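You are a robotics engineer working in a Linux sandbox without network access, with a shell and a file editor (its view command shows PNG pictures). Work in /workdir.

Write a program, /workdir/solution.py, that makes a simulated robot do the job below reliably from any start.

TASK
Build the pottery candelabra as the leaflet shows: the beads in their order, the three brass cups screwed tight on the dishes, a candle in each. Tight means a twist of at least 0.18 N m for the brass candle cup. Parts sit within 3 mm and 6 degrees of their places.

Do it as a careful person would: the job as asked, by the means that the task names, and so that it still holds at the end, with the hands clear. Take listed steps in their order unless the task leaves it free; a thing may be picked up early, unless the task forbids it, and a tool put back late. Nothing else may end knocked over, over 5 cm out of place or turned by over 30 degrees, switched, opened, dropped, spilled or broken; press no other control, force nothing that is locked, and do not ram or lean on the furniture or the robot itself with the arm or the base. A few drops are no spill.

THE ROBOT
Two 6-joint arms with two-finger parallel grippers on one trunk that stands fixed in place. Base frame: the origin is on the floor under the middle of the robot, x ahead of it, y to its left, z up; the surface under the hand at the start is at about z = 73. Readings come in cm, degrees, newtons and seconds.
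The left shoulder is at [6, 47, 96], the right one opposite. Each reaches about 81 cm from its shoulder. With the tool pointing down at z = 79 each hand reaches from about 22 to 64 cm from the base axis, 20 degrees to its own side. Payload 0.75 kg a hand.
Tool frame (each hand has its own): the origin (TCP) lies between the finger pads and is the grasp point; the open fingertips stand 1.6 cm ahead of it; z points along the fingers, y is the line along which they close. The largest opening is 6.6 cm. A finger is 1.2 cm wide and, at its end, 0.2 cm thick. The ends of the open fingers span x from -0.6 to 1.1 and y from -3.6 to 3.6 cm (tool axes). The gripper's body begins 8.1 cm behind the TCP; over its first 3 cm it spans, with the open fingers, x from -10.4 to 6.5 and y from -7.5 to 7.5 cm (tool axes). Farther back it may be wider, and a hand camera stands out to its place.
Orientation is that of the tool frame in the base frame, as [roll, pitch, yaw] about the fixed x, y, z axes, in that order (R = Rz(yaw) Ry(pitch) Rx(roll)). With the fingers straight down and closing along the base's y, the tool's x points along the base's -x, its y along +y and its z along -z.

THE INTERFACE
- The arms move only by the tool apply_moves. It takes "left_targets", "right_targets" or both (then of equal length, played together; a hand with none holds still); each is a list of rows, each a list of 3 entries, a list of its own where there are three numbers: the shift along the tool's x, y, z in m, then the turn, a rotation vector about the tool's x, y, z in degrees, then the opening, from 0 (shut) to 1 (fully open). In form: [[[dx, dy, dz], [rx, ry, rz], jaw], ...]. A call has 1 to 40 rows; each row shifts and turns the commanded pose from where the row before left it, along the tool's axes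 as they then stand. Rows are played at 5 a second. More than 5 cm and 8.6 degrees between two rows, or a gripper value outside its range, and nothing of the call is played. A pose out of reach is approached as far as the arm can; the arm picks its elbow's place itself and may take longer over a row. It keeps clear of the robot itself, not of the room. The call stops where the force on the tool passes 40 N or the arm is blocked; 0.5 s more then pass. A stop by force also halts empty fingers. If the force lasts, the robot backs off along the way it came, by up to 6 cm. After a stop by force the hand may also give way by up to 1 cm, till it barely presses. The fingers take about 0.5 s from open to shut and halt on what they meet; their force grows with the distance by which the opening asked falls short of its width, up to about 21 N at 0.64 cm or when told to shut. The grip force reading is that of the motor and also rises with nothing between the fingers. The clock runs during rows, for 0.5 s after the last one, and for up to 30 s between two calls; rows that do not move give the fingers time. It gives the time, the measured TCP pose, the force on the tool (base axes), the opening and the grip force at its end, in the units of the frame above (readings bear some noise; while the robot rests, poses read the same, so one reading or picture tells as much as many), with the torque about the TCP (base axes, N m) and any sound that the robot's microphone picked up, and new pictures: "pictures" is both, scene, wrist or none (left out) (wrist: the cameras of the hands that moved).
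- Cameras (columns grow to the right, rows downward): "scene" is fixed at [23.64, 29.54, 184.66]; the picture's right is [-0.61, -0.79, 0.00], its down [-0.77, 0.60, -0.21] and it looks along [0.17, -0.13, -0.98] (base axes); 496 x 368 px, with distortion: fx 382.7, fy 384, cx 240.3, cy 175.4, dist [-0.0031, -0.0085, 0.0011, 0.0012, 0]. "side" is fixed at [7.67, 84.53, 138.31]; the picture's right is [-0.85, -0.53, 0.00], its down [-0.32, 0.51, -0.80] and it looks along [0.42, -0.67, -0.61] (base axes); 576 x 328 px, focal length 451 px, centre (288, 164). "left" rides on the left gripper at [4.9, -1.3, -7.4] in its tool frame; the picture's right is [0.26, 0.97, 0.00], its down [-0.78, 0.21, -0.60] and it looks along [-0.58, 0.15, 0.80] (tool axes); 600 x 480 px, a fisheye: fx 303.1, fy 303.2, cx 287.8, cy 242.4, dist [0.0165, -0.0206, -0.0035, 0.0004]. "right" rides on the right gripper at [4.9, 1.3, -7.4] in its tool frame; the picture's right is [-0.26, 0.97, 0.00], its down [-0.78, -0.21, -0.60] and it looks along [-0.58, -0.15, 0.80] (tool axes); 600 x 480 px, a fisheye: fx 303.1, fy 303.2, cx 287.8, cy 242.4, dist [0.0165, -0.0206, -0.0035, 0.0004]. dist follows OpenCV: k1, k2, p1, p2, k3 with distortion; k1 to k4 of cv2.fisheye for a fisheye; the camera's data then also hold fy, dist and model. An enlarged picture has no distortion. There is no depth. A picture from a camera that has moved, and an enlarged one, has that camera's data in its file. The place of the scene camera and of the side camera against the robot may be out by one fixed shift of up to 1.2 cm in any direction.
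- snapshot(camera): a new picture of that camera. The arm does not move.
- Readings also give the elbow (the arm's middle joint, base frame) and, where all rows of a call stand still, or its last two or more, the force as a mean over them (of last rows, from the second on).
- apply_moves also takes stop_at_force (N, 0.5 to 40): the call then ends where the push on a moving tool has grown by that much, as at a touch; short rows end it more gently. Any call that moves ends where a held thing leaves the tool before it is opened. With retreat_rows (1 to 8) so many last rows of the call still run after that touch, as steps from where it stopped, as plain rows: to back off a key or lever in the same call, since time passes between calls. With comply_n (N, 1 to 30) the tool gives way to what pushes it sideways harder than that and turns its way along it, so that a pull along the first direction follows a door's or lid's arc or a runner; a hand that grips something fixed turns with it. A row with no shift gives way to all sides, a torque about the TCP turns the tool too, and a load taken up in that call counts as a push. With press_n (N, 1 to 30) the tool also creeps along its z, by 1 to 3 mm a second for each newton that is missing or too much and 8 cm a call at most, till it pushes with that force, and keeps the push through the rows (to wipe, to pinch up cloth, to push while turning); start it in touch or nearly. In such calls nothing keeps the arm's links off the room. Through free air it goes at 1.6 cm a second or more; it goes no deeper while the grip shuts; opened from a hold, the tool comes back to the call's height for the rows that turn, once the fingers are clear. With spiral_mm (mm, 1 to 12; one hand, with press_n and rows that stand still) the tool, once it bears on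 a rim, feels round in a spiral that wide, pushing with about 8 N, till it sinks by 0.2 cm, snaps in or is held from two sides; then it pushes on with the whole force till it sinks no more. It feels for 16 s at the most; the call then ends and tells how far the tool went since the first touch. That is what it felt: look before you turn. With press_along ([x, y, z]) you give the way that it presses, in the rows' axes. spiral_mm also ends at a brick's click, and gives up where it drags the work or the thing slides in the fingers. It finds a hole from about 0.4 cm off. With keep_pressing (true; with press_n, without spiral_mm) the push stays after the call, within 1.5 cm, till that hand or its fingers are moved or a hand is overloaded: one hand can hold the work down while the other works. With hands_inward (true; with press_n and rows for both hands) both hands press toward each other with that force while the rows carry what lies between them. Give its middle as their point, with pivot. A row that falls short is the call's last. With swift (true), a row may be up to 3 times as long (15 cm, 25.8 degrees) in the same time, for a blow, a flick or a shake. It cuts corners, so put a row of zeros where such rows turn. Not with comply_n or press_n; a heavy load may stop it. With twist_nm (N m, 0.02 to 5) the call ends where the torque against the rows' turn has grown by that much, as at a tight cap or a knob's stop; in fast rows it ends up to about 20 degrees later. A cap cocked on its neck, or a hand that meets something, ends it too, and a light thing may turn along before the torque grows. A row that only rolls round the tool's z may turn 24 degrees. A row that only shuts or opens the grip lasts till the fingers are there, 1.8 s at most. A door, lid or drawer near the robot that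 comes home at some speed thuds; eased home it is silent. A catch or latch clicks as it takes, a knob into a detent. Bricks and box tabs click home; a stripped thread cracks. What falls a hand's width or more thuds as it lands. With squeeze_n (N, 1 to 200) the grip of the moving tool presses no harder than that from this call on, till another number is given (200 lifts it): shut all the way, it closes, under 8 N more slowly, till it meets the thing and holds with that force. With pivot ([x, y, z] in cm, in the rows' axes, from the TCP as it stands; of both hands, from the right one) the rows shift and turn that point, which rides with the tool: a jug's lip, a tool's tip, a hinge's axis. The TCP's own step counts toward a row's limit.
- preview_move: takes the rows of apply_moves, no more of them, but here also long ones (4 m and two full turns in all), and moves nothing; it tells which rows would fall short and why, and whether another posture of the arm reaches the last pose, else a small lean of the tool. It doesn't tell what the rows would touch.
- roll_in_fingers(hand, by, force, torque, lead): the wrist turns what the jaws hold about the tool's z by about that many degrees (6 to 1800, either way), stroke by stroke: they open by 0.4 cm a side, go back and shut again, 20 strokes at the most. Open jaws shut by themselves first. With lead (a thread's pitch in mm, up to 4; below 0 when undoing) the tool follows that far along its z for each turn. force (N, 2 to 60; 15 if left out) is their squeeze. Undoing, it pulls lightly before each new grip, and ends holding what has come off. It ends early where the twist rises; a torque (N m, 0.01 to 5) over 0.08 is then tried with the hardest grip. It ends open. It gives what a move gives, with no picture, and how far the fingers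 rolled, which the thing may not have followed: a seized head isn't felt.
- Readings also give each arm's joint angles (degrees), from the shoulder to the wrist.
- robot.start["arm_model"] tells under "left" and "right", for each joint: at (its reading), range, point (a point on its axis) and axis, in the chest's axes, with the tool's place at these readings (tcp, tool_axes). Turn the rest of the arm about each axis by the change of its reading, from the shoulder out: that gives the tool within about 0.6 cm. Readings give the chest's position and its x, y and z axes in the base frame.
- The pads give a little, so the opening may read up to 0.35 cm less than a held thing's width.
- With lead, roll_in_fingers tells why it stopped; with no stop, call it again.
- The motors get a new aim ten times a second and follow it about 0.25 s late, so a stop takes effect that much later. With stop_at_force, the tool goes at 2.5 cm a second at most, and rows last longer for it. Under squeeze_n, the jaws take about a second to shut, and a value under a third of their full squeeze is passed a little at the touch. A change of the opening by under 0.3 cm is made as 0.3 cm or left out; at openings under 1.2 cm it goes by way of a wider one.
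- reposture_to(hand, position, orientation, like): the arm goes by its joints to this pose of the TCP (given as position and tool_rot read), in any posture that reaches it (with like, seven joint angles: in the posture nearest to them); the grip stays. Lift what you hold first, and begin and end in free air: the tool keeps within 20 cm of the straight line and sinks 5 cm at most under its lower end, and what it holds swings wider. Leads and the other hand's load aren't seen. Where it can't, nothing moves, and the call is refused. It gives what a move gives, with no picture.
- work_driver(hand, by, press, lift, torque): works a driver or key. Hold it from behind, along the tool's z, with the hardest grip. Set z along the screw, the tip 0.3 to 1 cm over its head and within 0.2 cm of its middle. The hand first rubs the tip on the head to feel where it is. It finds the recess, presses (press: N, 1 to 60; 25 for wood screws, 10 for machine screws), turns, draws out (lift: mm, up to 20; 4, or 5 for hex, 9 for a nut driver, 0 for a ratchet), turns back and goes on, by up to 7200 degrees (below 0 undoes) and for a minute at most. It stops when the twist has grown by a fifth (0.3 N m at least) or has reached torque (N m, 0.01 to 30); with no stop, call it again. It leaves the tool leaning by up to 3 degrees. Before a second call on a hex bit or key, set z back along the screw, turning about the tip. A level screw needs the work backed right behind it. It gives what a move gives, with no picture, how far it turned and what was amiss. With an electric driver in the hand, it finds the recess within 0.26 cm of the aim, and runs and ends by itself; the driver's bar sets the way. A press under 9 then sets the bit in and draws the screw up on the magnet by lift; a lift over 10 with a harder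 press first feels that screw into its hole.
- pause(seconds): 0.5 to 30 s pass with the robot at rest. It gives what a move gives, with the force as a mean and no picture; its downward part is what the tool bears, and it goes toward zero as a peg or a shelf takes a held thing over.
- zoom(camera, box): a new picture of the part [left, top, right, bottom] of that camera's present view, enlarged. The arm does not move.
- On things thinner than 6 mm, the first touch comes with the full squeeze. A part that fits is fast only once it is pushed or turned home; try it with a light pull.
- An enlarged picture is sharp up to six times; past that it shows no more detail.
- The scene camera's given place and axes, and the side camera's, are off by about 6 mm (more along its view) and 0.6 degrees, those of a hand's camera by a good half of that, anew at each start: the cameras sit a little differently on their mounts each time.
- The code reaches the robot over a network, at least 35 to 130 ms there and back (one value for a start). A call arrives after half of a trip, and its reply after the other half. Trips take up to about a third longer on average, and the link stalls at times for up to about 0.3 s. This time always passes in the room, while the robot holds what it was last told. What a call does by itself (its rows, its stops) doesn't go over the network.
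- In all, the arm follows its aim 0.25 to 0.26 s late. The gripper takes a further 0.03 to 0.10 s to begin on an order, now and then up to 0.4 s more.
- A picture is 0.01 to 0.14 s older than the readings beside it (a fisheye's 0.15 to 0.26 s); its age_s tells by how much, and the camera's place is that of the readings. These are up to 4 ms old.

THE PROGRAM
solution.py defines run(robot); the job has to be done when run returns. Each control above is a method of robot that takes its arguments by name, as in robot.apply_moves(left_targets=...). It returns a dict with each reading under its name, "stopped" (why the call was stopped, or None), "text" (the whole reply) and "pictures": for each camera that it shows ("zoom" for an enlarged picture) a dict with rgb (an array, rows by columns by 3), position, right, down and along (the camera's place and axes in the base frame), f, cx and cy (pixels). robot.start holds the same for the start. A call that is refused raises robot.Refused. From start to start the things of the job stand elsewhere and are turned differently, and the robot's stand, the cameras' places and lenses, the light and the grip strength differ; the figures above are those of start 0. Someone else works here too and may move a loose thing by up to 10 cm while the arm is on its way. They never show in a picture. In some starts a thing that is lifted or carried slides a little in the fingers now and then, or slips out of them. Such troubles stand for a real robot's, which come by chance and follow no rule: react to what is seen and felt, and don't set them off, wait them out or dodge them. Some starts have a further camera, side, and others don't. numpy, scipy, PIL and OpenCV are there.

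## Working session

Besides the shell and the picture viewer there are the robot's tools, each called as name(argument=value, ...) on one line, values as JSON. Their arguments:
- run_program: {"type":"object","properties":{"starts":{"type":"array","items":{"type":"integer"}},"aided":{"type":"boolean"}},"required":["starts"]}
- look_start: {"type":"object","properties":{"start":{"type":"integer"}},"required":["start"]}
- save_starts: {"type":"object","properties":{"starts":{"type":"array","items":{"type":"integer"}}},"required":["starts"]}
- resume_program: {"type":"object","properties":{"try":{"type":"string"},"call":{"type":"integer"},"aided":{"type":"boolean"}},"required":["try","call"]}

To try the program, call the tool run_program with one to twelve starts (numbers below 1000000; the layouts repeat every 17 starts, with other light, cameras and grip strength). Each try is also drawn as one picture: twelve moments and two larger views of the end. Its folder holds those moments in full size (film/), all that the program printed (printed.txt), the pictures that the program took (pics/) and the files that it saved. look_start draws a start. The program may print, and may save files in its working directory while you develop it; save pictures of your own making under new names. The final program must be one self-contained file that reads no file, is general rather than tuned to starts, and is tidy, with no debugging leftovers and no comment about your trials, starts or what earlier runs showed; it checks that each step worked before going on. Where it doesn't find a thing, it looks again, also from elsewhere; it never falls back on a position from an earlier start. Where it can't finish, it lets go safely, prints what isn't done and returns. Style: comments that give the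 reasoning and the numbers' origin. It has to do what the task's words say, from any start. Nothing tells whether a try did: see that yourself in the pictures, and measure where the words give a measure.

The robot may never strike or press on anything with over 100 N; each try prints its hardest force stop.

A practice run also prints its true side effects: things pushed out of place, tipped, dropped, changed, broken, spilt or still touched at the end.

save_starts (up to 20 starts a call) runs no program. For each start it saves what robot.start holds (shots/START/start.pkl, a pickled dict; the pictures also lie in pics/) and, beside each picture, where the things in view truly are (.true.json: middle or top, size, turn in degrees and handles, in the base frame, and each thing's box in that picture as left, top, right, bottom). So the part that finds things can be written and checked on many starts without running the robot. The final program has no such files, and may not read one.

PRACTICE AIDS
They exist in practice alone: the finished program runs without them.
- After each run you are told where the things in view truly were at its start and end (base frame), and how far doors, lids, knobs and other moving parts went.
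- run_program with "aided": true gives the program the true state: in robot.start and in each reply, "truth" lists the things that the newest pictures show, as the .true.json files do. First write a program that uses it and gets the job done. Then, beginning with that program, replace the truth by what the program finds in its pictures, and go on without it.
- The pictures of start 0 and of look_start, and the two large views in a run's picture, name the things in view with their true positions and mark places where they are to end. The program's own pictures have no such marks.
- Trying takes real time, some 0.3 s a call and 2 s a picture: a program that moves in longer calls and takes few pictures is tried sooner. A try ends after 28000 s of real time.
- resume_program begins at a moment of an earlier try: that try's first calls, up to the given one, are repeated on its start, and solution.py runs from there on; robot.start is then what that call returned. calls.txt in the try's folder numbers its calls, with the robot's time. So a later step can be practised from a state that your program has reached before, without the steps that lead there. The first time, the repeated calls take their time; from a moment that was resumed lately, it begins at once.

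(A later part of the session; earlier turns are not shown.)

```bash
cd /workdir && sed -n 420,900p /tmp/final.py
```

```text
        v, u = np.unravel_index(votes.argmax(), votes.shape)
        votes[max(0, v - 5):v + 6, max(0, u - 5):u + 6] = 0
        goal, place = view.project(p) + 2 * np.array([u, v]) - radius, p
        for _ in range(4):
            sideways = frame(place - view.eye)[:, :2].T
            motion = (view.project(place + 0.01 * sideways) - view.project(place)) / 0.01
            place = place + np.linalg.solve(motion.T, goal - view.project(place)) @ sideways
            place = view.eye + unit(place - view.eye) * norm(p - view.eye)
        places.append(place)
    return places


def best(fits):
    return max(fits, key=lambda fit: fit.score)


# ------------------------------------------------------------------------------------- the arms

# The links, as robot.start["arm_model"] gives them: the elbow sits 6 cm off the upper arm's line.
UPPER_ARM, FOREARM, HAND = np.array([6.0, 0.0, 30.0]), 30.0, 19.975
LONGEST = 59.3                       # shoulder to wrist; 60.6 with the elbow quite straight
LOWEST = np.array([-170, -100, 14, -150, 7, -168])     # joint ranges, kept off their ends and
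HIGHEST = np.array([170, 69.8, 165, 150, 122, 168])    # off the straight wrist
ROW_SHIFT, ROW_TURN, MOST_ROWS = 4.8, 8.3, 40          # just under what apply_moves accepts
# A joint lags its aim by SAG times the weight's leverage on it, and by FRICTION against its way.
SAG = np.array([0, 0.45, 0.42, 0, 1.6, 0])
FRICTION = np.array([0.24, 0.25, 0.4, 0.16, 0.17, 0.33])
LOADED_FRICTION = np.array([0, 0.2, 0, 0, 0, 0])
DOWN = np.diag([-1.0, 1.0, -1.0])    # fingers down, the hand's camera toward the robot


def leaning(bearing, lean):
    """Tool axes with the fingers tipped by `lean` from straight down toward `bearing`."""
    return about(2, bearing) @ about(1, -np.asarray(lean)) @ DOWN


class Arm:
    """One arm.  Its poses and joint angles are the true ones: the readings plus `zero`."""

    def __init__(self, robot, side):
        self.robot, self.side = robot, side
        self.sign = -1 if side == 'left' else 1
        self.shoulder = (np.array(robot.start['chest position'])
                         + robot.start['arm_model'][side]['point'][1])
        self.zero = np.zeros(6)
        self.way = np.zeros(6)       # the way that each joint last went, from -1 to 1
        self.bias = np.zeros(6)      # the lag that the last free move showed beyond the model's
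        self.jaw = 1.0
        self.parked = self.calibrated = self.camera_known = False
        self.held = None             # the Thing in the fingers, its pose in the tool's frame
        self.note(robot.start)
        self.lose_aim()
        p, R = self.forward(self.read)
        picture = robot.start['pictures'][side]
        self.eye = (picture['position'] - p) @ R                     # the camera on the tool
        self.axes = np.array([picture[k] for k in ('right', 'down', 'along')]) @ R

    # ---- kinematics, for one pose or many

    def links(self, q):
        """The joints' axes, a point on each, and the tool's pose."""
        q = np.asarray(q, float)
        R = np.broadcast_to(np.eye(3), q.shape[:-1] + (3, 3))
        p = np.broadcast_to(self.shoulder, q.shape[:-1] + (3,))
        axes, points = [], []
        for j, (axis, link) in enumerate(((2, 0 * UP), (1, UPPER_ARM), (1, FOREARM * UP),
                                          (2, 0 * UP), (1, 0 * UP), (2, HAND * UP))):
            sign = self.sign if axis == 2 else 1
            axes.append(sign * R[..., axis])
            points.append(p)
            R = R @ about(axis, sign * q[..., j])
            p = p + R @ link
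        return np.stack(axes, -2), np.stack(points, -2), p, R

    def forward(self, q):
        return self.links(q)[2:]

    def inverse(self, p, R):
        """Joint angles with the elbow up; a pose out of reach gives a straight elbow."""
        wrist = p - HAND * R[..., 2] - self.shoulder
        upper, offset = norm(UPPER_ARM), np.arctan2(UPPER_ARM[0], UPPER_ARM[2])
        bend = np.arccos(np.clip((norm(wrist) ** 2 - upper ** 2 - FOREARM ** 2)
                                 / (2 * upper * FOREARM), -1, 1))
        tip = (np.arctan2(norm(wrist[..., :2]), wrist[..., 2])
               - np.arctan2(FOREARM * np.sin(bend), upper + FOREARM * np.cos(bend)))
        bearing = np.arctan2(wrist[..., 1], wrist[..., 0])
        forearm = about(2, np.degrees(bearing)) @ about(1, np.degrees(tip + bend))
        M = np.swapaxes(forearm, -1, -2) @ R
        return np.degrees(np.stack([
            self.sign * bearing, tip - offset, bend + offset,
            self.sign * np.arctan2(M[..., 1, 2], M[..., 0, 2]),
            np.arccos(np.clip(M[..., 2, 2], -1, 1)),
            self.sign * np.arctan2(M[..., 2, 1], -M[..., 2, 0])], -1))

    def spare(self, p, R):
        """How far within reach a pose is, in cm or in units of 5 degrees; below 0 if out."""
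        q = self.inverse(p, R) - self.zero
        return np.minimum(LONGEST - norm(p - HAND * R[..., 2] - self.shoulder),
                          np.minimum(q - LOWEST, HIGHEST - q).min(-1) / 5)

    def jacobian(self, q, point):
        """Shift of a point riding on the tool, and the tool's turn, per degree of each joint."""
        axes, points, _, _ = self.links(q)
        return np.c_[np.radians(np.cross(axes, point - points)), axes].T

    def bearing(self, point):
        return np.degrees(np.arctan2(*(point - self.shoulder)[1::-1]))

    # ---- readings

    def note(self, reply):
        roll, pitch, yaw = reply[self.side + '_tool_rot']
        self.read = self.inverse(np.array(reply[self.side + '_position']),
                                 about(2, yaw) @ about(1, pitch) @ about(0, roll))
        self.opening = reply[self.side + '_finger_gap']
        self.reply = reply
        return reply

    @property
    def q(self):
        return self.read + self.zero

    @property
    def pose(self):
        return self.forward(self.q)

    def picture(self):
        """The hand camera's picture that came with the last move, or else a new one."""
        return (self.reply.get('pictures', {}).pop(self.side, None)
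                or self.robot.snapshot(camera=self.side)['pictures'][self.side])

    def view(self, picture=None):
        """What the hand's camera sees, with the fingers masked."""
        p, R = self.pose
        view = View(picture or self.picture(), p + R @ self.eye, self.axes @ R.T)
        view.cover(fingers(self.opening, FINGER[:3]), p, R)
        view.cover(fingers(self.opening, FINGER[2:]), p, R, grow=10)
        return view

    def find_camera(self, pictures):
        """Correct the camera's place on the tool by where the open fingers show in it."""
        tips, given = fingers(FULL_OPENING, FINGER[:2]), (np.zeros(3), np.eye(3))
        roots, fits = fingers(FULL_OPENING, ((-1.9, -2, 2, 0, 2.2),) + FINGER[2:]), []
        for picture in pictures:
            # The cameras sit some 0.35 cm and 0.35 degrees off, so five times that is searched.
            view = View(picture, self.eye, self.axes)
            places = [p for depth in np.linspace(-0.2, 0.2, 11)
                      for p in search(view, tips, -depth * self.eye, np.eye(3), 90)]
            lit = view.mask
            for p in places:
                view.mask = lit | view.region(roots, p, np.eye(3), 4)    # their shape is rough
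                fits.append(Fit(view, tips, (p, np.eye(3)), belief(1.5, 0.3),
                                (6, 4, 3, 2, 1.5, 1.5), given, 0.1))
        fit = best(fits)
        if fit.score < 0.75:
            raise Trouble(f'the {self.side} fingers do not show in their camera')
        self.eye, self.axes = (self.eye - fit.p) @ fit.R, self.axes @ fit.R
        self.camera_known = True

    # ---- motion

    def lag_at(self, q, way):
        """By how much the aim has to lead the joints when they go this way."""
        axes, points, _, R = self.links(q)
        # The weights of upper arm, forearm and hand, on a lever of 30 cm.
        centres = ((0.8, points[1:3].mean(0), 1), (0.7, points[2:4].mean(0), 2),
                   (1.0, points[4] + 8 * R[:, 2], 5))
        load = sum(weight * (np.cross(centre - points, UP) * axes).sum(1) * (np.arange(6) <= last)
                   for weight, centre, last in centres) / 30
        return SAG * load + (FRICTION + LOADED_FRICTION * np.abs(load)) * way + self.bias

    def lose_aim(self):
        """At the start and after a stop, the commanded angles can only be guessed."""
        self.way = np.zeros(6)
        self.aim, self.aim_known = self.read + self.lag_at(self.q, 0), False

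    def jump(self, q):
        """Go to q by the robot's own planning.  This also makes the aim known again."""
        self.bias, self.way = np.zeros(6), np.zeros(6)
        aim = q - self.zero + self.lag_at(q, 0)
        p, R = self.forward(aim)
        orientation = np.degrees([np.arctan2(R[2, 1], R[2, 2]), -np.arcsin(R[2, 0]),
                                  np.arctan2(R[1, 0], R[0, 0])])
        self.note(self.robot.reposture_to(hand=self.side, position=p.tolist(),
                                          orientation=orientation.tolist(),
                                          like=np.insert(aim, 2, 0).tolist()))
        self.aim, self.aim_known = aim, True

    def play(self, rows, picture=False, **options):
        """Send rows to the robot.  Falling short is trouble, as is a stop not asked for."""
        while rows:
            now, rows = rows[:MOST_ROWS], rows[MOST_ROWS:]
            reply = self.note(self.robot.apply_moves(
                pictures='wrist' if picture and not rows else 'none',
                **{self.side + '_targets': now}, **options))
            if reply['stopped']:
                self.lose_aim()
                if 'left the tool' in reply['stopped']:
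                    self.held = None
                if 'twist_nm' in options and 'torque' in reply['stopped']:
                    break
                raise Trouble(reply['stopped'].split(';')[0])
            if 'hand out of reach' in reply['text']:
                self.lose_aim()
                raise Trouble(f'the {self.side} hand could not go all the way')
        return reply

    def follow(self, path, picture=False, rest=0, free=True):
        """Go through these joint angles, about one row each.

        The aim leads each joint by its lag.  What is left over at the end of a `free` move,
        one that ends in touch with nothing, is added to that lead.
        """
        rows, last = [], self.q
        for q in path:
            self.way = np.clip(self.way + (q - last) / 0.04, -1, 1)
            last, goal = q, q - self.zero + self.lag_at(q, self.way)
            rows += self.rows(self.aim, goal)
            self.aim = goal
        # A fisheye's picture is up to 0.26 s old, so the hand rests for two rows before it.
        self.play(rows + [[[0, 0, 0], [0, 0, 0], self.jaw]] * max(rest, 2 * picture), picture)
        if free:
            self.bias = np.clip(self.bias + last - self.q, -1.5, 1.5)
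            self.aim_known &= np.abs(self.bias).max() < 1.5

    def rows(self, start, end):
        """Rows for apply_moves that take the aim from one set of joint angles to another."""
        for count in range(1, 200):
            p, R = self.forward(np.linspace(start, end, count + 1))
            shifts = [R[i].T @ (p[i + 1] - p[i]) for i in range(count)]
            turns = [turn_vector(R[i].T @ R[i + 1]) for i in range(count)]
            if norm(shifts).max() < ROW_SHIFT and norm(turns).max() < ROW_TURN:
                break
        return [[(s / 100).tolist(), t.tolist(), self.jaw] for s, t in zip(shifts, turns)]

    def line(self, start, end):
        """Joint angles along the straight way between two poses."""
        (p0, R0), (p1, R1) = start, end
        twist = turn_vector(R1 @ R0.T)
        t = np.linspace(0, 1, int(norm(p1 - p0) + norm(twist) / 3) + 2)
        turns = np.array([turn(twist * k) for k in t])
        return self.inverse(p0 + (p1 - p0) * t[:, None], turns @ R0)

    def glide(self, path, pace=4.0, **options):
        """Follow a close-set joint path at `pace` cm a row, easing in and out against swinging."""
        p, R = self.forward(path)
        turns = np.degrees(norm(np.diff(R, axis=0).reshape(-1, 9))) / np.sqrt(2)
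        way = np.r_[0, np.cumsum(np.maximum(norm(np.diff(p, axis=0)) / pace, turns / 7.5) + 1e-6)]
        count = int(way[-1]) + 1 + (2 if pace > 1 else 0)
        steps = np.minimum(np.minimum(np.arange(count), np.arange(count)[::-1]) * 0.35 + 0.3, 1)
        marks = np.cumsum(steps) / steps.sum() * way[-1]
        self.follow(np.array([np.interp(marks, way, joint) for joint in path.T]).T, **options)

    def move(self, p, R=None, pace=2.0, **options):
        """Go straight to a pose; without R the tool keeps its direction."""
        path = self.line(self.pose, (p, self.pose[1] if R is None else R))
        if np.abs(np.diff(path, axis=0)).max() > 40:
            raise Trouble(f'the {self.side} wrist would have to flip over')
        self.glide(path, pace, **options)

    def miss(self, point, goal):
        """The way from a point given in the tool's frame to a goal."""
        p, R = self.pose
        return goal - p - R @ point

    def steer(self, point, goal, axis, step, free=True):
        """Take a step along `axis`, and edge a point of the tool toward the line through `goal`.

        The wrist does the edging: the big joints stick and overshoot when they are reversed.
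        """
        p, R = self.pose
        sideways = frame(axis)[:, :2].T
        joints = np.array([[0.05, 0, 0, 0, 0, 0], [0, 0, 0, 0, 0.5, 0],
                           [0, 0, 0, 1, 0, -np.cos(np.radians(self.q[4]))]]).T
        J = sideways @ self.jacobian(self.q, p + R @ point)[:3] @ joints
        edge = J.T @ np.linalg.solve(J @ J.T + 0.02 ** 2 * np.eye(2),
                                     sideways @ self.miss(point, goal))
        self.follow([self.inverse(p + step * axis, R) + 0.7 * joints @ edge], free=free)

    def settle(self, point, goal, axis, within):
        """Bring a point of the tool onto the line through `goal` along `axis`."""
        for _ in range(4):
            if norm(across(self.miss(point, goal), axis)) > within:
                self.steer(point, goal, axis, 0)

    def thread(self, point, goal, axis, depth):
        """Lower a point of the tool through `goal` to this depth.  Tells whether it got there."""
        last, held_up = np.inf, 0
        for _ in range(24):
            miss = self.miss(point, goal)
            height, off = -miss @ axis, norm(across(miss, axis))
            stuck, last = last - height < 0.08, height
            held_up += stuck
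            if height < -depth or held_up > 7 or off > 0.9:
                break
            # A step of 0.4 cm pushes with some 6 N; much more would swing a part in the fingers.
            # Caught on a chamfer, it is edged round in a small circle until it slips in.
            aside = 0.25 * (stuck and held_up > 1) * frame(axis) @ about(2, 135 * held_up)[:, 0]
            self.steer(point, goal + aside, axis, -0.25 - stuck * (0.08 + 0.03 * held_up),
                       free=height > 0.4)
        return height < -depth and off < 0.45

    def grip(self, opening):
        """Set the fingers' opening and give them time to get there."""
        self.jaw = min(opening / FULL_OPENING, 1.0)
        self.follow([], rest=3, free=False)

    def release(self, opening):
        """Let go, taking the strain off the joints so that the hand doesn't spring away."""
        self.way = np.zeros(6)
        self.follow([self.q], free=False)
        self.held = None
        self.grip(opening)

    def roll(self, by, pace, **options):
        """Turn the last joint alone, clockwise as the tool looks, at `pace` degrees a row.

        Returns the torque against that turn afterwards, in N m.
        """
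        count = int(abs(by) / pace) + 1
        self.aim = self.aim + np.eye(6)[5] * self.sign * by
        self.play([[[0, 0, 0], [0, 0, by / count], self.jaw]] * count, **options)
        return -self.forward(self.read)[1][:, 2] @ self.reply[self.side + '_moment']


# ------------------------------------------------------------------ the base, and arm calibration

class Base:
    """The candelabra as built so far, and a Kalman filter on its pose and both arms' zeros.

    The arms are a few degrees off their readings, mostly through wrong joint zeros.  Each
    sighting of the base from another posture tells more of these.
    """
    ZERO_SPREAD = [1.5, 1.0, 1.0, 4.0, 1.5, 3.0]
    PLAY = np.array([0.07, 0.07, 0.1, 0.2, 0.2, 0.2])     # gear play, which no reading shows
    SCATTER = np.array([0.03, 0.03, 0.03, 0.1, 0.1, 0.1])  # of a fit, in place and in turn

    def __init__(self, arms, p, R):
        self.arms, self.p, self.R = arms, p, R
        self.stacks = [[], [], []]                        # the kinds on each rod, from below
        self.ends_known = False                           # from overhead they look alike
        self.covariance = np.diag(np.r_[self.ZERO_SPREAD * 2, np.zeros(6)] ** 2)
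        self.loosen([2.0, 2.0, 0.5, 3.0, 3.0, 3.0])

    def loosen(self, spread):
        """Allow for the base having moved by about so much."""
        self.covariance[12:, 12:] += np.diag(np.square(spread))

    def seat(self, index, kind, level=None):
        """Height over the plate of the middle of a part that sits at this level of a stack."""
        below = self.stacks[index][:level]
        return sum(RISE[k] for k in below) + SHAPES[kind].half

    def top(self, index):
        """The middle of a stack's top part, in the base's frame."""
        return np.array([ROD_X[index], 0, self.seat(index, self.stacks[index][-1], -1)])

    def mouth(self, index, kind):
        """Height over the plate at which a part's foot has to enter: a rod's tip or a cup's rim."""
        if kind == 'candle':
            return self.seat(index, 'cup', -1) + SHAPES['cup'].half
        return ROD_LENGTH[index]

    def rods(self):
        return self.p + np.outer(ROD_X, self.R[:, 0])

    @property
    def yaw(self):
        return np.degrees(np.arctan2(self.R[1, 0], self.R[0, 0]))

    def model(self):
        return BARE_BASE + [(SHAPES[kind], np.array([ROD_X[i], 0, self.seat(i, kind, level)]))
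                            for i, stack in enumerate(self.stacks)
                            for level, kind in enumerate(stack)]

    def match(self, view, R, spread):
        """The best fit in a view, for a pose that is expected with this covariance."""
        weight, model, expected = np.linalg.inv(spread), self.model(), (self.p, R)
        doubt = np.sqrt(np.linalg.eigvalsh(spread[:3, :3])[-1])
        fit = Fit(view, model, expected, weight, (8, 5, 3, 2, 1.5, 1.5))
        if doubt < 0.25 and fit.score > 0.6:
            return fit
        # Too unsure for a fit from one start: search the picture at several tilts.
        variances, ways = np.linalg.eigh(spread[3:, 3:])
        tilts = [0 * UP] + [sign * np.sqrt(v) * way for v, way in zip(variances, ways.T)
                            for sign in (1, -1) if v > 1.5 ** 2]
        radius = 20 + 3 * doubt * view.focal[0] / norm(self.p - view.eye)
        starts = [(p, turn(tilt) @ R) for tilt in tilts
                  for p in search(view, model, self.p, turn(tilt) @ R, radius, 1, 0.5)]
        rough = best(Fit(view, model, start, weight, (14, 10, 8, 6, 4, 3, 2), expected, 0.5)
                     for start in starts)
        fine = Fit(view, model, (rough.p, rough.R), weight, (4, 3, 2, 1.5, 1.5), expected)
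        return best([fit, fine])

    def sight(self, arm, view):
        """Fit the base in a hand's view and learn from it.

        Returns the base's pose as this arm sees it right now, play included.
        """
        slot = 6 * self.arms.index(arm)
        J = arm.jacobian(arm.q, self.p)
        C = np.zeros((6, 18))
        C[:, slot:slot + 6], C[:, 12:] = -J, np.eye(6)
        S = C @ self.covariance @ C.T + (J * self.PLAY ** 2) @ J.T + np.diag(self.SCATTER ** 2)
        weight, fit = np.linalg.inv(S), self.match(view, self.R, S)
        if not self.ends_known:
            other = self.match(view, self.R @ about(2, 180), S)
            if other.score > fit.score:
                fit, self.R = other, self.R @ about(2, 180)
        surprise = np.r_[fit.p - self.p, turn_vector(fit.R @ self.R.T)]
        if fit.score < 0.5 or fit.length < 15:
            raise Trouble('the base is not where it was expected')
        self.ends_known = True
        gain = self.covariance @ C.T @ weight
        change = gain @ surprise
        self.covariance -= gain @ (S - np.linalg.inv(weight + fit.info)) @ gain.T
        self.covariance[:12, :12] += np.eye(12) * 0.02 ** 2   # keeps the filter from setting hard
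        seen_from, was = arm.pose, (fit.p, fit.R)
        for i, each in enumerate(self.arms):
            each.zero = each.zero + change[6 * i:6 * i + 6]
        self.p, self.R = self.p + change[12:15], turn(change[15:]) @ self.R
        shift = arm.pose[1] @ seen_from[1].T
        return arm.pose[0] + shift @ (was[0] - seen_from[0]), shift @ was[1]


# ---------------------------------------------------------------- the table, seen from overhead

TABLE, MAT = 73.0, 73.9              # heights of the table and of the mat on it
MAP_CORNER, MAP_SCALE, MAP_SIZE = np.array([92.0, 80.0]), 5, (420, 800)    # 5 cells to the cm
MAP_HEIGHT = 75.0                    # the pictures are laid onto this plane, that of most parts
MIDDLE = np.s_[110:335, 175:575]     # x 25 to 70, y -35 to 45: mostly dark mat or light table

# Colours as log(red/green), log(green/blue) and log(green), less those of the ground (the mean
# of mat and table), which takes out the light and the camera's cast: mean and spread.
COLOURS = {
    'mat': ((0.05, -0.03, -0.3), (0.04, 0.05, 0.25)),
    'table': ((-0.04, 0.03, 0.15), (0.035, 0.035, 0.2)),
    'ball': ((-0.48, -0.68, -0.15), (0.15, 0.18, 0.4)),
    'barrel': ((-0.53, 0.0, 0.1), (0.13, 0.12, 0.35)),
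    'diamond': ((0.5, -0.05, -0.4), (0.17, 0.13, 0.35)),
    'disc': ((-0.08, 0.6, 0.44), (0.08, 0.2, 0.17)),
    'dish': ((-0.23, -0.24, 0.52), (0.05, 0.07, 0.22)),
    'cup': ((0.22, 0.95, -0.65), (0.17, 0.42, 0.5)),
    'candle': ((-0.1, 0.17, 0.36), (0.07, 0.06, 0.25)),
    'cloth': ((0.39, -0.13, -0.5), (0.05, 0.04, 0.2)),
    'other': ((-0.2, -0.3, -0.5), (0.4, 0.4, 0.9)),
}


def tints(rgb):
    red, green, blue = np.moveaxis(np.log(rgb + np.float32(6)), -1, 0)
    return np.stack([red - green, green - blue, green], -1)


def cell(point):
    """Row and column on the map."""
    return (MAP_CORNER - np.asarray(point)[..., :2]) * MAP_SCALE


def oblong(length, width, yaw=0.0):
    """A filter kernel on the map: a round-ended bar, or a disc where it is as wide as long."""
    half = int(length / 2 * MAP_SCALE) + 1
    x, y = np.mgrid[-half:half + 1, -half:half + 1] / MAP_SCALE
    X = np.dstack([x, y]) @ about(2, yaw)[:2, :2]
    X[..., 0] = np.maximum(np.abs(X[..., 0]) - (length - width) / 2, 0)
    return (norm(X) <= width / 2).astype(np.uint8)


def mean_over(image, kernel, hole=None):
    if hole is not None:
        kernel = kernel - np.pad(hole, (len(kernel) - len(hole)) // 2)
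    return cv2.filter2D(image, -1, kernel.astype(np.float32) / kernel.sum())


class Thing:
    """A loose part: its kind, its pose, and how well it showed."""

    def __init__(self, kind, p, R, score):
        self.kind, self.shape, self.p, self.R, self.score = kind, SHAPES[kind], p, R, score
```

```bash
cd /workdir && sed -n 900,1400p /tmp/final.py
```

```text
def overhead_tiles(robot):
    """The scene camera's view as nine enlarged tiles that overlap a little."""
    height, width = robot.start['pictures']['scene']['rgb'].shape[:2]
    tiles = []
    for column, row in np.ndindex(3, 3):
        box = (np.array([column, row] * 2) * 0.32 + [0, 0, 0.36, 0.36]) * ([width, height] * 2)
        picture = robot.zoom(camera='scene', box=[round(side) for side in box])['pictures']['zoom']
        tiles.append(View(picture, np.array(picture['position']),
                          np.array([picture[k] for k in ('right', 'down', 'along')])))
    return tiles


class Survey:
    """A map of the table from views that were taken at one place, sorted by colour.

    `regions` are the maps of the mat, the cloth and the leaflet, where they are known already.
    """

    def __init__(self, tiles, regions=None):
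        self.tiles, self.eye = tiles, tiles[0].eye
        cells = np.moveaxis(np.indices(MAP_SIZE), 0, -1)
        plane = np.dstack([MAP_CORNER - cells / MAP_SCALE, np.full(MAP_SIZE, MAP_HEIGHT)])
        colour, total = np.zeros(MAP_SIZE + (3,), np.float32), np.zeros(MAP_SIZE, np.float32)
        steep = angle(self.eye - plane, UP) < 60           # a flatter view smears the parts
        for tile in tiles:
            pixels = tile.project(plane).astype(np.float32)
            inside = np.minimum(pixels, np.array(tile.mask.shape[::-1]) - 1 - pixels).min(-1)
            weight = np.clip(inside, 0, 40) * tile.shows(pixels) * steep
            colour += cv2.remap(tile.smooth, pixels, None, cv2.INTER_LINEAR) * weight[..., None]
            total += weight
        colour /= np.maximum(total, 1e-6)[..., None]
        tint = tints(colour)
        sample = tint[MIDDLE][total[MIDDLE] > 0][::9]
        if regions:
            on_mat = regions[0][MIDDLE][total[MIDDLE] > 0][::9] > 0
        else:
            on_mat = sample[:, 2] < np.percentile(sample[:, 2], [25, 80]).mean()
        if on_mat.all() or not on_mat.any():
            raise Trouble('the mat and the table do not both show')
        for _ in range(1 if regions else 5):
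            grounds = np.array([np.median(sample[part], axis=0) for part in (on_mat, ~on_mat)])
            on_mat = norm((sample[:, None] - grounds) * [1, 1, 0.25]).argmin(1) == 0
        tint -= grounds.mean(0)
        odds = {name: np.exp(-0.5 * (((tint - mean) / spread) ** 2).sum(-1)) / np.prod(spread)
                for name, (mean, spread) in COLOURS.items()}
        total = sum(odds.values()) + 0.02
        self.share = {name: (odd / total).astype(np.float32) for name, odd in odds.items()}
        self.ground = self.share['mat'] + self.share['table']
        self.regions = regions or self.find_regions(tint[..., 2] < -0.05)
        self.mat, self.cloth, self.leaflet = self.regions

    def find_regions(self, dark):
        def large(share, width):
            """Where a colour fills patches at least this wide."""
            patch = (mean_over(share, oblong(1.5, 1.5)) > 0.5).astype(np.uint8)
            patch = cv2.morphologyEx(patch, cv2.MORPH_CLOSE, oblong(1.5, 1.5))
            return cv2.morphologyEx(patch, cv2.MORPH_OPEN, oblong(width, width))
        cloth = large(self.share['cloth'] + self.share['diamond'], 5.5)
        far = np.arange(MAP_SIZE[0])[:, None] < cell([68, 0])[0]       # beyond the work
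        leaflet = large((1 - self.ground) * far, 9)
        leaflet &= mean_over(self.share['dish'], oblong(12, 12)) > 0.15
        # The mat is the dark patch in the middle; parts on it may have bitten off corners.
        dark = (cv2.blur(self.share['mat'] * dark, (3, 3)) > 0.5).astype(np.uint8)
        _, patches = cv2.connectedComponents(cv2.morphologyEx(dark, cv2.MORPH_OPEN, oblong(2, 2)))
        middle = patches[MIDDLE]
        cells = np.argwhere(patches == np.bincount(middle[middle > 0], minlength=2).argmax())
        mat = np.zeros(MAP_SIZE, np.uint8)
        if len(cells):
            corners = cv2.boxPoints(cv2.minAreaRect(cells[:, ::-1].astype(np.float32)))
            cv2.fillPoly(mat, [np.round(corners).astype(np.int32)], 1)
        return mat, cloth, leaflet

    def place(self, row_column, height):
        """The point at this height that shows at a cell of the map."""
        seen = np.r_[MAP_CORNER - np.array(row_column) / MAP_SCALE, MAP_HEIGHT]
        return self.eye + (seen - self.eye) * (height - self.eye[2]) / (MAP_HEIGHT - self.eye[2])

    def shown_at(self, points):
        """The cells of the map at which points show."""
        rays = points - self.eye
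        return cell(self.eye + rays * (MAP_HEIGHT - self.eye[2]) / rays[..., 2:])

    def floor(self, row_column):
        row, column = np.clip(np.round(row_column).astype(int), 0, np.array(MAP_SIZE) - 1)
        return MAT if self.mat[row, column] else TABLE

    def find_base(self):
        """How well the plate shows, and its pose but for which end is which."""
        pale = cv2.resize(self.share['dish'] * (1 - self.leaflet), None, fx=0.5, fy=0.5,
                          interpolation=cv2.INTER_AREA)
        found = []
        for yaw in range(0, 180, 3):
            inner, outer = oblong(14.2, 4.4, yaw), oblong(16.2, 6.4, yaw)   # at half scale
            match = mean_over(pale, inner) - mean_over(pale, outer, inner)
            found.append((match.max(), yaw, np.unravel_index(match.argmax(), match.shape)))
        score, yaw, where = max(found)
        where, along = 2 * np.array(where) + 0.5, about(2, yaw)[:, 0]
        floors = [self.floor(where + MAP_SCALE * x * along[:2]) for x in (-12, 0, 12)]
        height = (np.mean(floors) + floors[1]) / 2 + PLATE_THICKNESS
        return score, self.place(where, height), about(2, yaw)

    def patch(self, model, p, R):
        """The cells of the map that a model covers."""
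        covered = np.zeros(MAP_SIZE, np.uint8)
        for shape, offset in model:
            cells = self.shown_at((shape.cloud + offset) @ R.T + p)[:, ::-1]
            hull = cv2.convexHull(np.round(8 * cells).astype(np.int32))
            cv2.fillPoly(covered, [hull], 1, shift=3)
        return covered

    def hints(self, free):
        """Patches of a part's colour and size with bare ground round them: (kind, cells)."""
        for kind, shape in SHAPES.items():
            share = self.share[kind] + (kind == 'diamond') * self.share['cloth']
            core, reach = 1.7 * shape.radius, 2 * max(shape.radius, shape.half) + 0.6
            ring = oblong(reach + 2, reach + 2), oblong(reach, reach)
            match = ((mean_over(share * free, oblong(core, core)) - mean_over(share, *ring))
                     * np.clip(2 * mean_over(self.ground, *ring), 0, 1))
            cells = np.argwhere((share + self.share['other']) * free > 0.3)
            while match.max() > 0.2:
                where = np.unravel_index(match.argmax(), MAP_SIZE)
                centre = int(where[1]), int(where[0])
                cv2.circle(match, centre, int(0.6 * reach * MAP_SCALE), 0, -1)
                for _ in range(3):
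                    blob = cells[norm(cells - where) < 0.5 * reach * MAP_SCALE]
                    where = blob.mean(0) if len(blob) else where
                if len(blob) > 20:
                    yield kind, blob

    def try_as(self, kind, blob, lying):
        """The thing that a patch shows if it is of this kind, scored by outline and colour."""
        shape, where = SHAPES[kind], blob.mean(0)
        p = self.place(where, self.floor(where) + (shape.radius if lying else shape.half))
        tile = min(self.tiles, key=lambda t: np.abs(t.project(p) / t.mask.shape[::-1] - 0.5).max())
        if lying:
            along = np.r_[np.linalg.eigh(np.cov(blob.T))[1][:, 1], 0]
            starts = [(p, frame(along @ about(2, yaw))) for yaw in (-35, 0, 35, 145, 180, 215)]
        else:
            starts = [(q, np.eye(3)) for q in search(tile, alone(shape), p, np.eye(3), 14)]
        fit = best(Fit(tile, alone(shape), start, belief([0.7, 0.7, 0.2], [4, 4, 15]),
                       (5, 3, 2, 1.5, 1.5)) for start in starts)
        patch = self.patch(alone(shape), fit.p, fit.R)
        inside, border = patch > 0, cv2.dilate(patch, oblong(1.4, 1.4)) > patch
        if not inside.any():
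            return Thing(kind, p, np.eye(3), 0), inside
        contrast = self.ground[border].mean() - self.ground[inside].mean()
        score = 0.35 * fit.score + 0.4 * contrast + 0.25 * self.share[kind][inside].mean()
        return Thing(kind, fit.p, fit.R if lying else np.eye(3), score), inside

    def count_as_ground(self, model, p, R):
        """Make the pale plate part of the ground, so that a coloured part shows on it."""
        plate = cv2.dilate(self.patch(model, p, R), oblong(1.4, 1.4))
        for name in ('dish', 'candle', 'other'):
            self.ground += self.share[name] * plate
            self.share[name] *= 1 - plate

    def find_things(self, model, p, R):
        """All that may be loose parts, beside the candelabra that stands at this pose."""
        taken = cv2.dilate(self.patch(model, p, R), oblong(1.4, 1.4)) | self.leaflet | self.cloth
        taken[int(cell([16, 0])[0]):] = 1                  # the robot's own place
        # Glare and shade make the yellowish parts look alike, so each is tried as all of them.
        alike, guesses = ('disc', 'dish', 'cup', 'candle'), []
        for hint, blob in self.hints(1 - taken):
            for kind in alike if hint in alike else (hint,):
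                guesses += [self.try_as(kind, blob, lying)
                            for lying in range(1 + (kind in ('barrel', 'cup', 'candle')))]
        things = []
        for thing, inside in sorted(guesses, key=lambda guess: -guess[0].score):
            if thing.score > 0.4 and taken[inside].mean() < 0.35:
                things.append(thing)
                taken |= inside
        return things


# ------------------------------------------------------------------------------ keeping clear

# Balls (x, y, z, radius) that fill a finger, with y counted from half the opening, and the rest
# of the hand: its rail, the camera in use, the second camera on the far side, and the wrist.
FINGER_BALLS = np.array([(x, y, z, r) for *xs, y, z, r in (
    (0.05, 0.55, 0.15, 1.4, 0.27), (-0.2, 0.65, 0.38, 0.6, 0.38), (-0.45, 0.75, 0.66, -0.5, 0.55),
    (-0.7, 0.8, 1.0, -1.7, 0.75), (-0.9, 0.9, 1.3, -3.0, 1.0), (-1.6, 1.6, 1.65, -4.6, 1.3),
    (-1.7, 1.7, 1.85, -6.2, 1.4)) for x in xs])
HAND_BALLS = np.array([(x, y, -8.7, 1.8) for x in (-1.6, 1.6) for y in (-6.2, -3.1, 0, 3.1, 6.2)]
                      + [(5.2, y, -8.6, 1.8) for y in (-1.3, 1.3)]
                      + [(-5.5, 0, -10.8, 2.2), (-9.8, 0, -11.7, 3.4)]
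                      + [(0, 0, z, 3.4) for z in (-13, -16.5, -20)])
# The robot won't let a hand into its own stand: behind this x and below this z, as they read.
STAND_X, STAND_Z = 18.4, 84.6
NO_WAY = 1000.0                      # the cost of what can't be done


def outside(sideways, upward):
    """Signed distance from a body, given those from its side and from its end."""
    return (np.hypot(np.maximum(sideways, 0), np.maximum(upward, 0))
            + np.minimum(np.maximum(sideways, upward), 0))


def off_plate(points):
    """Level distance from the plate's outline, for points in the base's frame."""
    return outside(np.abs(points[..., 0]) - 12.3, np.abs(points[..., 1]) - PLATE_HALF_WIDTH + 2) - 2


class Room:
    """Everything that stands on the table, for working out how close a hand comes to it."""

    def __init__(self, survey, things, base):
        self.things, self.base = things, base
        self.shift = np.zeros(3)     # where the arms find things, less where the survey saw them

        def distances(region):
            away, within = (cv2.distanceTransform(part.astype(np.uint8), cv2.DIST_L2, 5)
                            for part in (region == 0, region > 0))
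            return np.clip(away - within, -500, 500) / MAP_SCALE
        self.regions = survey.regions
        self.maps = np.dstack([distances(region) for region in self.regions])

    def slide(self, offset):
        """Move all that the survey saw, once a hand has seen how far off it is."""
        self.shift = self.shift + offset * [1, 1, 0]
        for thing in self.things:
            thing.p = thing.p + offset * [1, 1, 0]

    def level_gaps(self, points):
        """Level distances from the mat, the cloth and the leaflet; below 0 inside."""
        cells = np.clip(np.round(cell(points - self.shift)).astype(int), 0, np.array(MAP_SIZE) - 1)
        return np.moveaxis(self.maps[cells[..., 0], cells[..., 1]], -1, 0)

    def floor(self, points):
        return np.where(self.level_gaps(points)[0] < 0, MAT, TABLE)

    def gaps(self, points, radii, without=()):
        """The gaps between balls and each obstacle, along a new last axis."""
        mat, cloth, leaflet = self.level_gaps(points)
        height, base = points[..., 2] - TABLE, self.base
        gaps = [np.minimum(height, outside(mat, height - (MAT - TABLE))),
                outside(cloth, height - np.clip(4 - cloth, 4, 10)) + 1,   # a soft heap, 10 cm high
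                leaflet + 0.2 * np.maximum(height - 2, 0)]                # it leans back
        # A loose candle falls over at a touch, so it gets a centimetre more, which is also how
        # far the fingers come in as they close.
        bodies = [(t.p, t.R[:, 2], t.shape, 1.0 * (t.kind == 'candle'))
                  for t in self.things if t not in without]
        if base not in without:
            local = (points - base.p) @ base.R
            gaps.append(outside(off_plate(local), local[..., 2]))
            bodies += [(base.p + base.R @ offset, base.R[:, 2], shape, 0.0)
                       for shape, offset in base.model()[1:]]
        low, high = points.reshape(-1, 3).min(0) - 12, points.reshape(-1, 3).max(0) + 12
        for centre, axis, shape, margin in bodies:
            if (low < centre).all() and (centre < high).all():
                relative = points - centre
                along = relative @ axis
                beside = np.sqrt(np.maximum((relative ** 2).sum(-1) - along ** 2, 0))
                gaps.append(outside(beside - shape.radius, np.abs(along) - shape.half) - margin)
        return np.stack(gaps, -1) - np.asarray(radii)[..., None]

    @staticmethod
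    def arm_balls(arm, q, opening, held=None):
        """The middles and radii of balls that fill the fingers, the hand and the forearm."""
        _, joints, p, R = arm.links(q)
        finger = FINGER_BALLS + [0, opening / 2, 0, 0]
        balls = [finger, finger * [1, -1, 1, 1], HAND_BALLS]
        if held:
            reach = max(held.shape.half - 0.6 * held.shape.radius, 0)
            balls.append([np.r_[held.p + k * reach * held.R[:, 2], 1.15 * held.shape.radius]
                          for k in (-1, 0, 1)])
        balls = np.vstack(balls)
        forearm = [joints[..., 4, :] * (1 - k) + joints[..., 2, :] * k for k in (0.15, 0.3, 0.5)]
        points = np.concatenate([p[..., None, :] + balls[:, :3] @ np.swapaxes(R, -1, -2),
                                 np.stack(forearm, -2)], -2)
        return points, np.r_[balls[:, 3], [3.3] * 3]

    def stand_gap(self, arm, q, held=None):
        points, radii = self.arm_balls(arm, q - arm.zero, FULL_OPENING, held)
        return (outside(points[..., 0] - STAND_X, points[..., 2] - STAND_Z) - radii).min(-1)

    def arm_gaps(self, arm, q, opening, without=(), held=None):
        """The least gap between the arm and each obstacle, for each set of joint angles."""
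        gaps = self.gaps(*self.arm_balls(arm, q, opening, held), without)
        gaps[..., :2 * len(FINGER_BALLS), 0] += 0.6        # the fingertips may brush the floor
        return np.concatenate([gaps.min(-2), self.stand_gap(arm, q, held)[..., None]], -1)

    def cost(self, arm, p, R, opening, stations, without=()):
        """How awkward it is to work at each of these poses.

        The hand also has to pass `stations`: (cm back along the tool, cm up) from the pose.
        """
        back, up = np.array(stations, float).T[..., None]
        points = p[..., None, :] - back * R[..., None, :, 2] + up * UP
        axes = np.broadcast_to(R[..., None, :, :], points.shape + (3,))
        spare = arm.spare(points, axes).min(-1)
        able = (spare > 0) & (R[..., 2, 2] < -0.2)
        cost = np.full(spare.shape, NO_WAY)
        if able.any():
            q = arm.inverse(points[able], axes[able])
            gaps = self.arm_gaps(arm, q, opening, without).min(1)
            cost[able] = (np.square(np.maximum(1.5 - gaps, 0)).sum(-1)
                          + 40 * np.maximum(0.2 - gaps, 0).sum(-1)
                          + 0.7 * np.square(np.maximum(2 - spare[able], 0))
                          + np.square(q[:, 0, 3] / 90) + np.square(q[:, 0, 5] / 150)
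                          + NO_WAY * (gaps.min(-1) < -0.3))
        return cost

    def route(self, arm, p, R):
        """A joint path to a pose: up, across at the lowest height that is clear, and down."""
        def raised(point, axes, height):
            point = np.r_[point[:2], max(height, point[2])]
            while norm(point - HAND * axes[:, 2] - arm.shoulder) > LONGEST + 0.5:
                point = point + 0.3 * unit((arm.shoulder - point) * [1, 1, 0])
            return point, axes
        for height in np.arange(min(arm.pose[0][2], p[2]), 108, 2):
            first, last = raised(*arm.pose, height), raised(p, R, height)
            over = np.linspace(arm.inverse(*first), arm.inverse(*last), 40)
            opening = max(arm.opening, arm.jaw * FULL_OPENING)
            if self.arm_gaps(arm, over, opening, held=arm.held).min() > 2.2:
                break
        return np.vstack([arm.line(arm.pose, first), over, arm.line(last, (p, R))])


# ------------------------------------------------------------------------------------- planning

# Where a part is gripped: the tool's x and z at which its middle sits, and how far up its own
# axis the grip is moved.  Flat parts sit near the fingertips, which then stay off the floor; a
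# cup sits on the tool's axis, round which it is turned; a candle's foot stays free for the cup.
GRIPS = {'diamond': (0.3, 0.9, 0), 'ball': (0.3, 0.9, 0), 'barrel': (0.3, 0.9, 0),
         'disc': (0.3, 1.2, 0), 'dish': (0.3, 1.1, 0.25), 'cup': (0.05, 1.1, 0),
         'candle': (0.3, 1.1, 1.8)}
BEADS = ('diamond', 'ball', 'barrel', 'disc')          # these may go on either way up
LEANS = np.r_[0:50:5, 50:66:2, 70, 75:180:15]    # angles between the fingers and a part's axis
# The tilts at which a part can be let go on the table, each with its cost: a squat part rocks
# upright from 20 degrees (a cup tips at 40), a long one may also be laid on its side, and a dish
# that is stood on its rim falls onto its foot.
SET_DOWN = ({kind: ((0, 0), (20, 6)) for kind in SHAPES}
            | {'cup': ((0, 0), (20, 6), (90, 20)), 'dish': ((0, 0), (20, 6), (70, 20))}
            | {kind: ((0, 0), (90, 20)) for kind in ('barrel', 'candle')})
LOOK = (5, 3)                        # a hand looks at its work from so far back and so far up
HOVER = 3.0                          # a part is first held this high over its rod
UPRIGHT_REACH = 53.5                 # from a shoulder, fingers down; 56.7 with nothing to spare


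def gripped(kind, lean, stretched=False):
    """A part as it sits in the fingers, with its pose in the tool's frame.

    A stretched grip, nearer the fingers' ends and a candle's top, reaches 0.5 cm farther.
    """
    x, z, up = GRIPS[kind] + stretched * np.array([0, 0.25, 0.45 * (kind == 'candle')])
    R = leaning(0, lean).T
    return Thing(kind, np.array([x, 0, z]) - up * R[:, 2], R, 1.0)


def open_for(kind, room):
    """The fingers' opening that leaves this much room on each side of a part."""
    return min(2 * (SHAPES[kind].radius + room), FULL_OPENING)


def resting_height(shape, axis):
    """Height of a part's middle over the floor that it touches."""
    return -(shape.cloud @ frame(axis)[2]).min()


class Plan:
    """A pose at which an arm has a part in its fingers, and how awkward that is."""

    def __init__(self, cost, arm, held, p, R, thing=None):
        self.cost, self.arm, self.held, self.p, self.R, self.thing = cost, arm, held, p, R, thing
        self.tightness = cost        # the share of the cost that comes from this pose alone

    @property
    def possible(self):
        return self.cost < NO_WAY / 2


def cheapest(plans):
    return min(plans, key=lambda plan: plan.cost, default=Plan(NO_WAY, None, None, None, None))


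class Planner:
    """Chooses hands, grips and places."""

    def __init__(self, arms):
        self.arms, self.room = arms, None
        self.failures = []           # places at which a grip has come to nothing
        self.variety = 0.0           # grows with trouble, so that a new try is made another way
        self.random = np.random.default_rng(0)

    def failures_at(self, thing):
        return sum(norm(thing.p - p) < 3 for p in self.failures)

    def distances(self, points):
        """Level distances from each arm's shoulder, along a new first axis."""
        return np.array([norm((points - arm.shoulder)[..., :2]) for arm in self.arms])

    def pose(self, arm, held, point, axis, opening, stations, without=(), extra=None):
        """The best of all tool poses that have a held part at this point, along this axis."""
        # One of them points straight away from the shoulder, for the longest reach.
        x, y, _ = (point - arm.shoulder) * [1, 1, 0] @ frame(axis)
        R = (frame(axis) @ about(2, np.degrees(np.arctan2(y, x)) + np.arange(0, 360, 10))
             @ swing(DOWN @ held.R[:, 2], UP) @ DOWN)
        p = point - R @ held.p
        cost = self.room.cost(arm, p, R, opening, stations, without)
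        cost += self.variety * self.random.random(len(cost)) + (extra(p, R) if extra else 0)
        return Plan(cost.min(), arm, held, p[cost.argmin()], R[cost.argmin()])

    def mount(self, arm, held, index):
        """How to put a held part into its place on a rod."""
        base, lean = self.room.base, angle(held.R[:, 2], -UP)
        seat = base.seat(index, held.kind)
        rise = base.mouth(index, held.kind) + HOVER + held.shape.half - seat
        plan = self.pose(arm, held, base.p + base.R @ [ROD_X[index], 0, seat], base.R[:, 2],
                         open_for(held.kind, 0.6), [(0, 0), (0, rise), LOOK])
        if held.kind == 'cup':       # it has to run true when the last joint turns
            plan.cost += NO_WAY * (lean > 4 or norm(held.p[:2]) > 0.35)
        else:                        # from a leaning hand, the camera sees under the part
            plan.cost += (max(30 - lean, 0) / 20) ** 2
        return plan

    def mounters(self, kind, index):
        """The arms that could mount a part of this kind with a good grip."""
        held = gripped(kind, 0 if kind == 'cup' else 35)
        return [arm for arm in self.arms if self.mount(arm, held, index).possible]

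    def onward(self, arm, kind, index):
        """For each lean of the grip, the cost of all that follows it.

        Where a part can't be mounted at once it is set down and taken anew: upright, for which
        the camera under the hand allows a lean of 55, or else lying and turned another way.
        """
        costs = np.full(len(LEANS), NO_WAY)
        for tilt, cost in SET_DOWN[kind]:
            costs = np.minimum(costs, np.where(np.abs(LEANS - tilt) <= 55, 15 + cost, NO_WAY))
        if index is None:
            return costs
        if arm not in self.mounters(kind, index):          # a leaning hand reaches farther across
            costs += 10 + np.abs(LEANS - 40) / 8
        at_once = [self.mount(arm, gripped(kind, lean), index).cost for lean in LEANS]
        return np.minimum(costs, at_once)

    def grasp(self, things, index, current=None):
        """The best grip on one of these things of one kind, given the rod that it is for.

        With `current`, a plan whose hand is already there, small changes are preferred.
        """
        plans = []
        for arm in self.arms if things else ():
            kind, onward = things[0].kind, self.onward(arm, things[0].kind, index)
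            stay = current and arm is current.arm
            extra = (lambda p, R: norm((R - current.R).reshape(-1, 9))) if stay else None
            for thing in things:
                axes = [thing.R[:, 2]] + [-thing.R[:, 2]] * (kind in BEADS)
                more = (30 * max(0.6 - thing.score, 0) + 4 * (current is not None and not stay)
                        + arm.parked + 8 * self.failures_at(thing))
                # The farthest go first, while the stacks that the arm passes over are low.
                distance = self.distances(thing.p).min()
                more -= 0.8 * max(distance - 62, 0)
                for axis, (lean, later), stretched in product(axes, zip(LEANS, onward),
                                                              range(1 + (distance > 71))):
                    if later < NO_WAY / 2 and abs(angle(axis, UP) - lean) < 75:
                        plan = self.pose(arm, gripped(kind, lean, stretched), thing.p, axis,
                                         open_for(kind, 1.0), [(0, 0), (2.5, 0), LOOK, (0, 4)],
                                         [thing], extra)
                        plan.cost, plan.thing = plan.cost + later + more + 3 * stretched, thing
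                        plans.append(plan)
        return cheapest(plans)

    def blocker(self, things, index):
        """The part that is worth moving aside before one of these things is gripped, if any."""
        room, everything = self.room, self.room.things
        costs = {None: min(self.grasp(things, index).cost, NO_WAY / 2) - 8}
        for other in everything:
            if other not in things and any(norm(other.p - thing.p) < 16 for thing in things):
                room.things = [thing for thing in everything if thing is not other]
                costs[other] = self.grasp(things, index).cost
        room.things = everything
        return min(costs, key=costs.get)

    def set_down(self, arm, index=None, shift=None):
        """Where to put the held part, to take it anew for a rod or to let the base pass."""
        room, held = self.room, arm.held
        spots = np.mgrid[27:66:3, -45:46:3, 0:1].reshape(3, -1).T.astype(float)
        spots[:, 2] = room.floor(spots)
        free = room.gaps(spots + 2 * UP, 0)[:, 1:].min(1)
        if shift is not None:
            free = np.minimum(free, self.swept(spots, shift[None])[0])
        next_arms = self.arms if index is None else self.mounters(held.kind, index) or self.arms
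        away = np.array([norm((spots - each.shoulder)[:, :2]) for each in next_arms])
        size = max(held.shape.radius, held.shape.half)
        cost = (np.maximum(np.abs(away.min(0) - 42) - 8, 0) + 0.4 * np.maximum(9 - free, 0) ** 2
                + 0.05 * norm(spots - arm.pose[0]) + 2 * (away.min(0) > 52) + 2 * (spots[:, 0] < 29)
                + NO_WAY * (free < size + 2)
                + NO_WAY * (np.abs(room.level_gaps(spots)[0]) < size + 1.5)
                + NO_WAY * (norm((spots - arm.shoulder)[:, :2]) > 72))
        plans = []
        for k in np.argsort(cost)[:100]:
            for tilt, more in SET_DOWN[held.kind]:
                for yaw in range(0, 360, 30) if tilt > 45 else (0,):
                    if cheapest(plans).cost > cost[k] + more + 2:
                        axis = (about(2, arm.bearing(spots[k]) + yaw) @ about(1, tilt))[:, 2]
                        point = spots[k] + resting_height(held.shape, axis) * UP
                        plan = self.pose(arm, held, point, axis, open_for(held.kind, 0.8),
                                         [(0, 0), (0, 4), LOOK])
                        if tilt == 90 and plan.possible:   # it must then lie right for a new grip
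```

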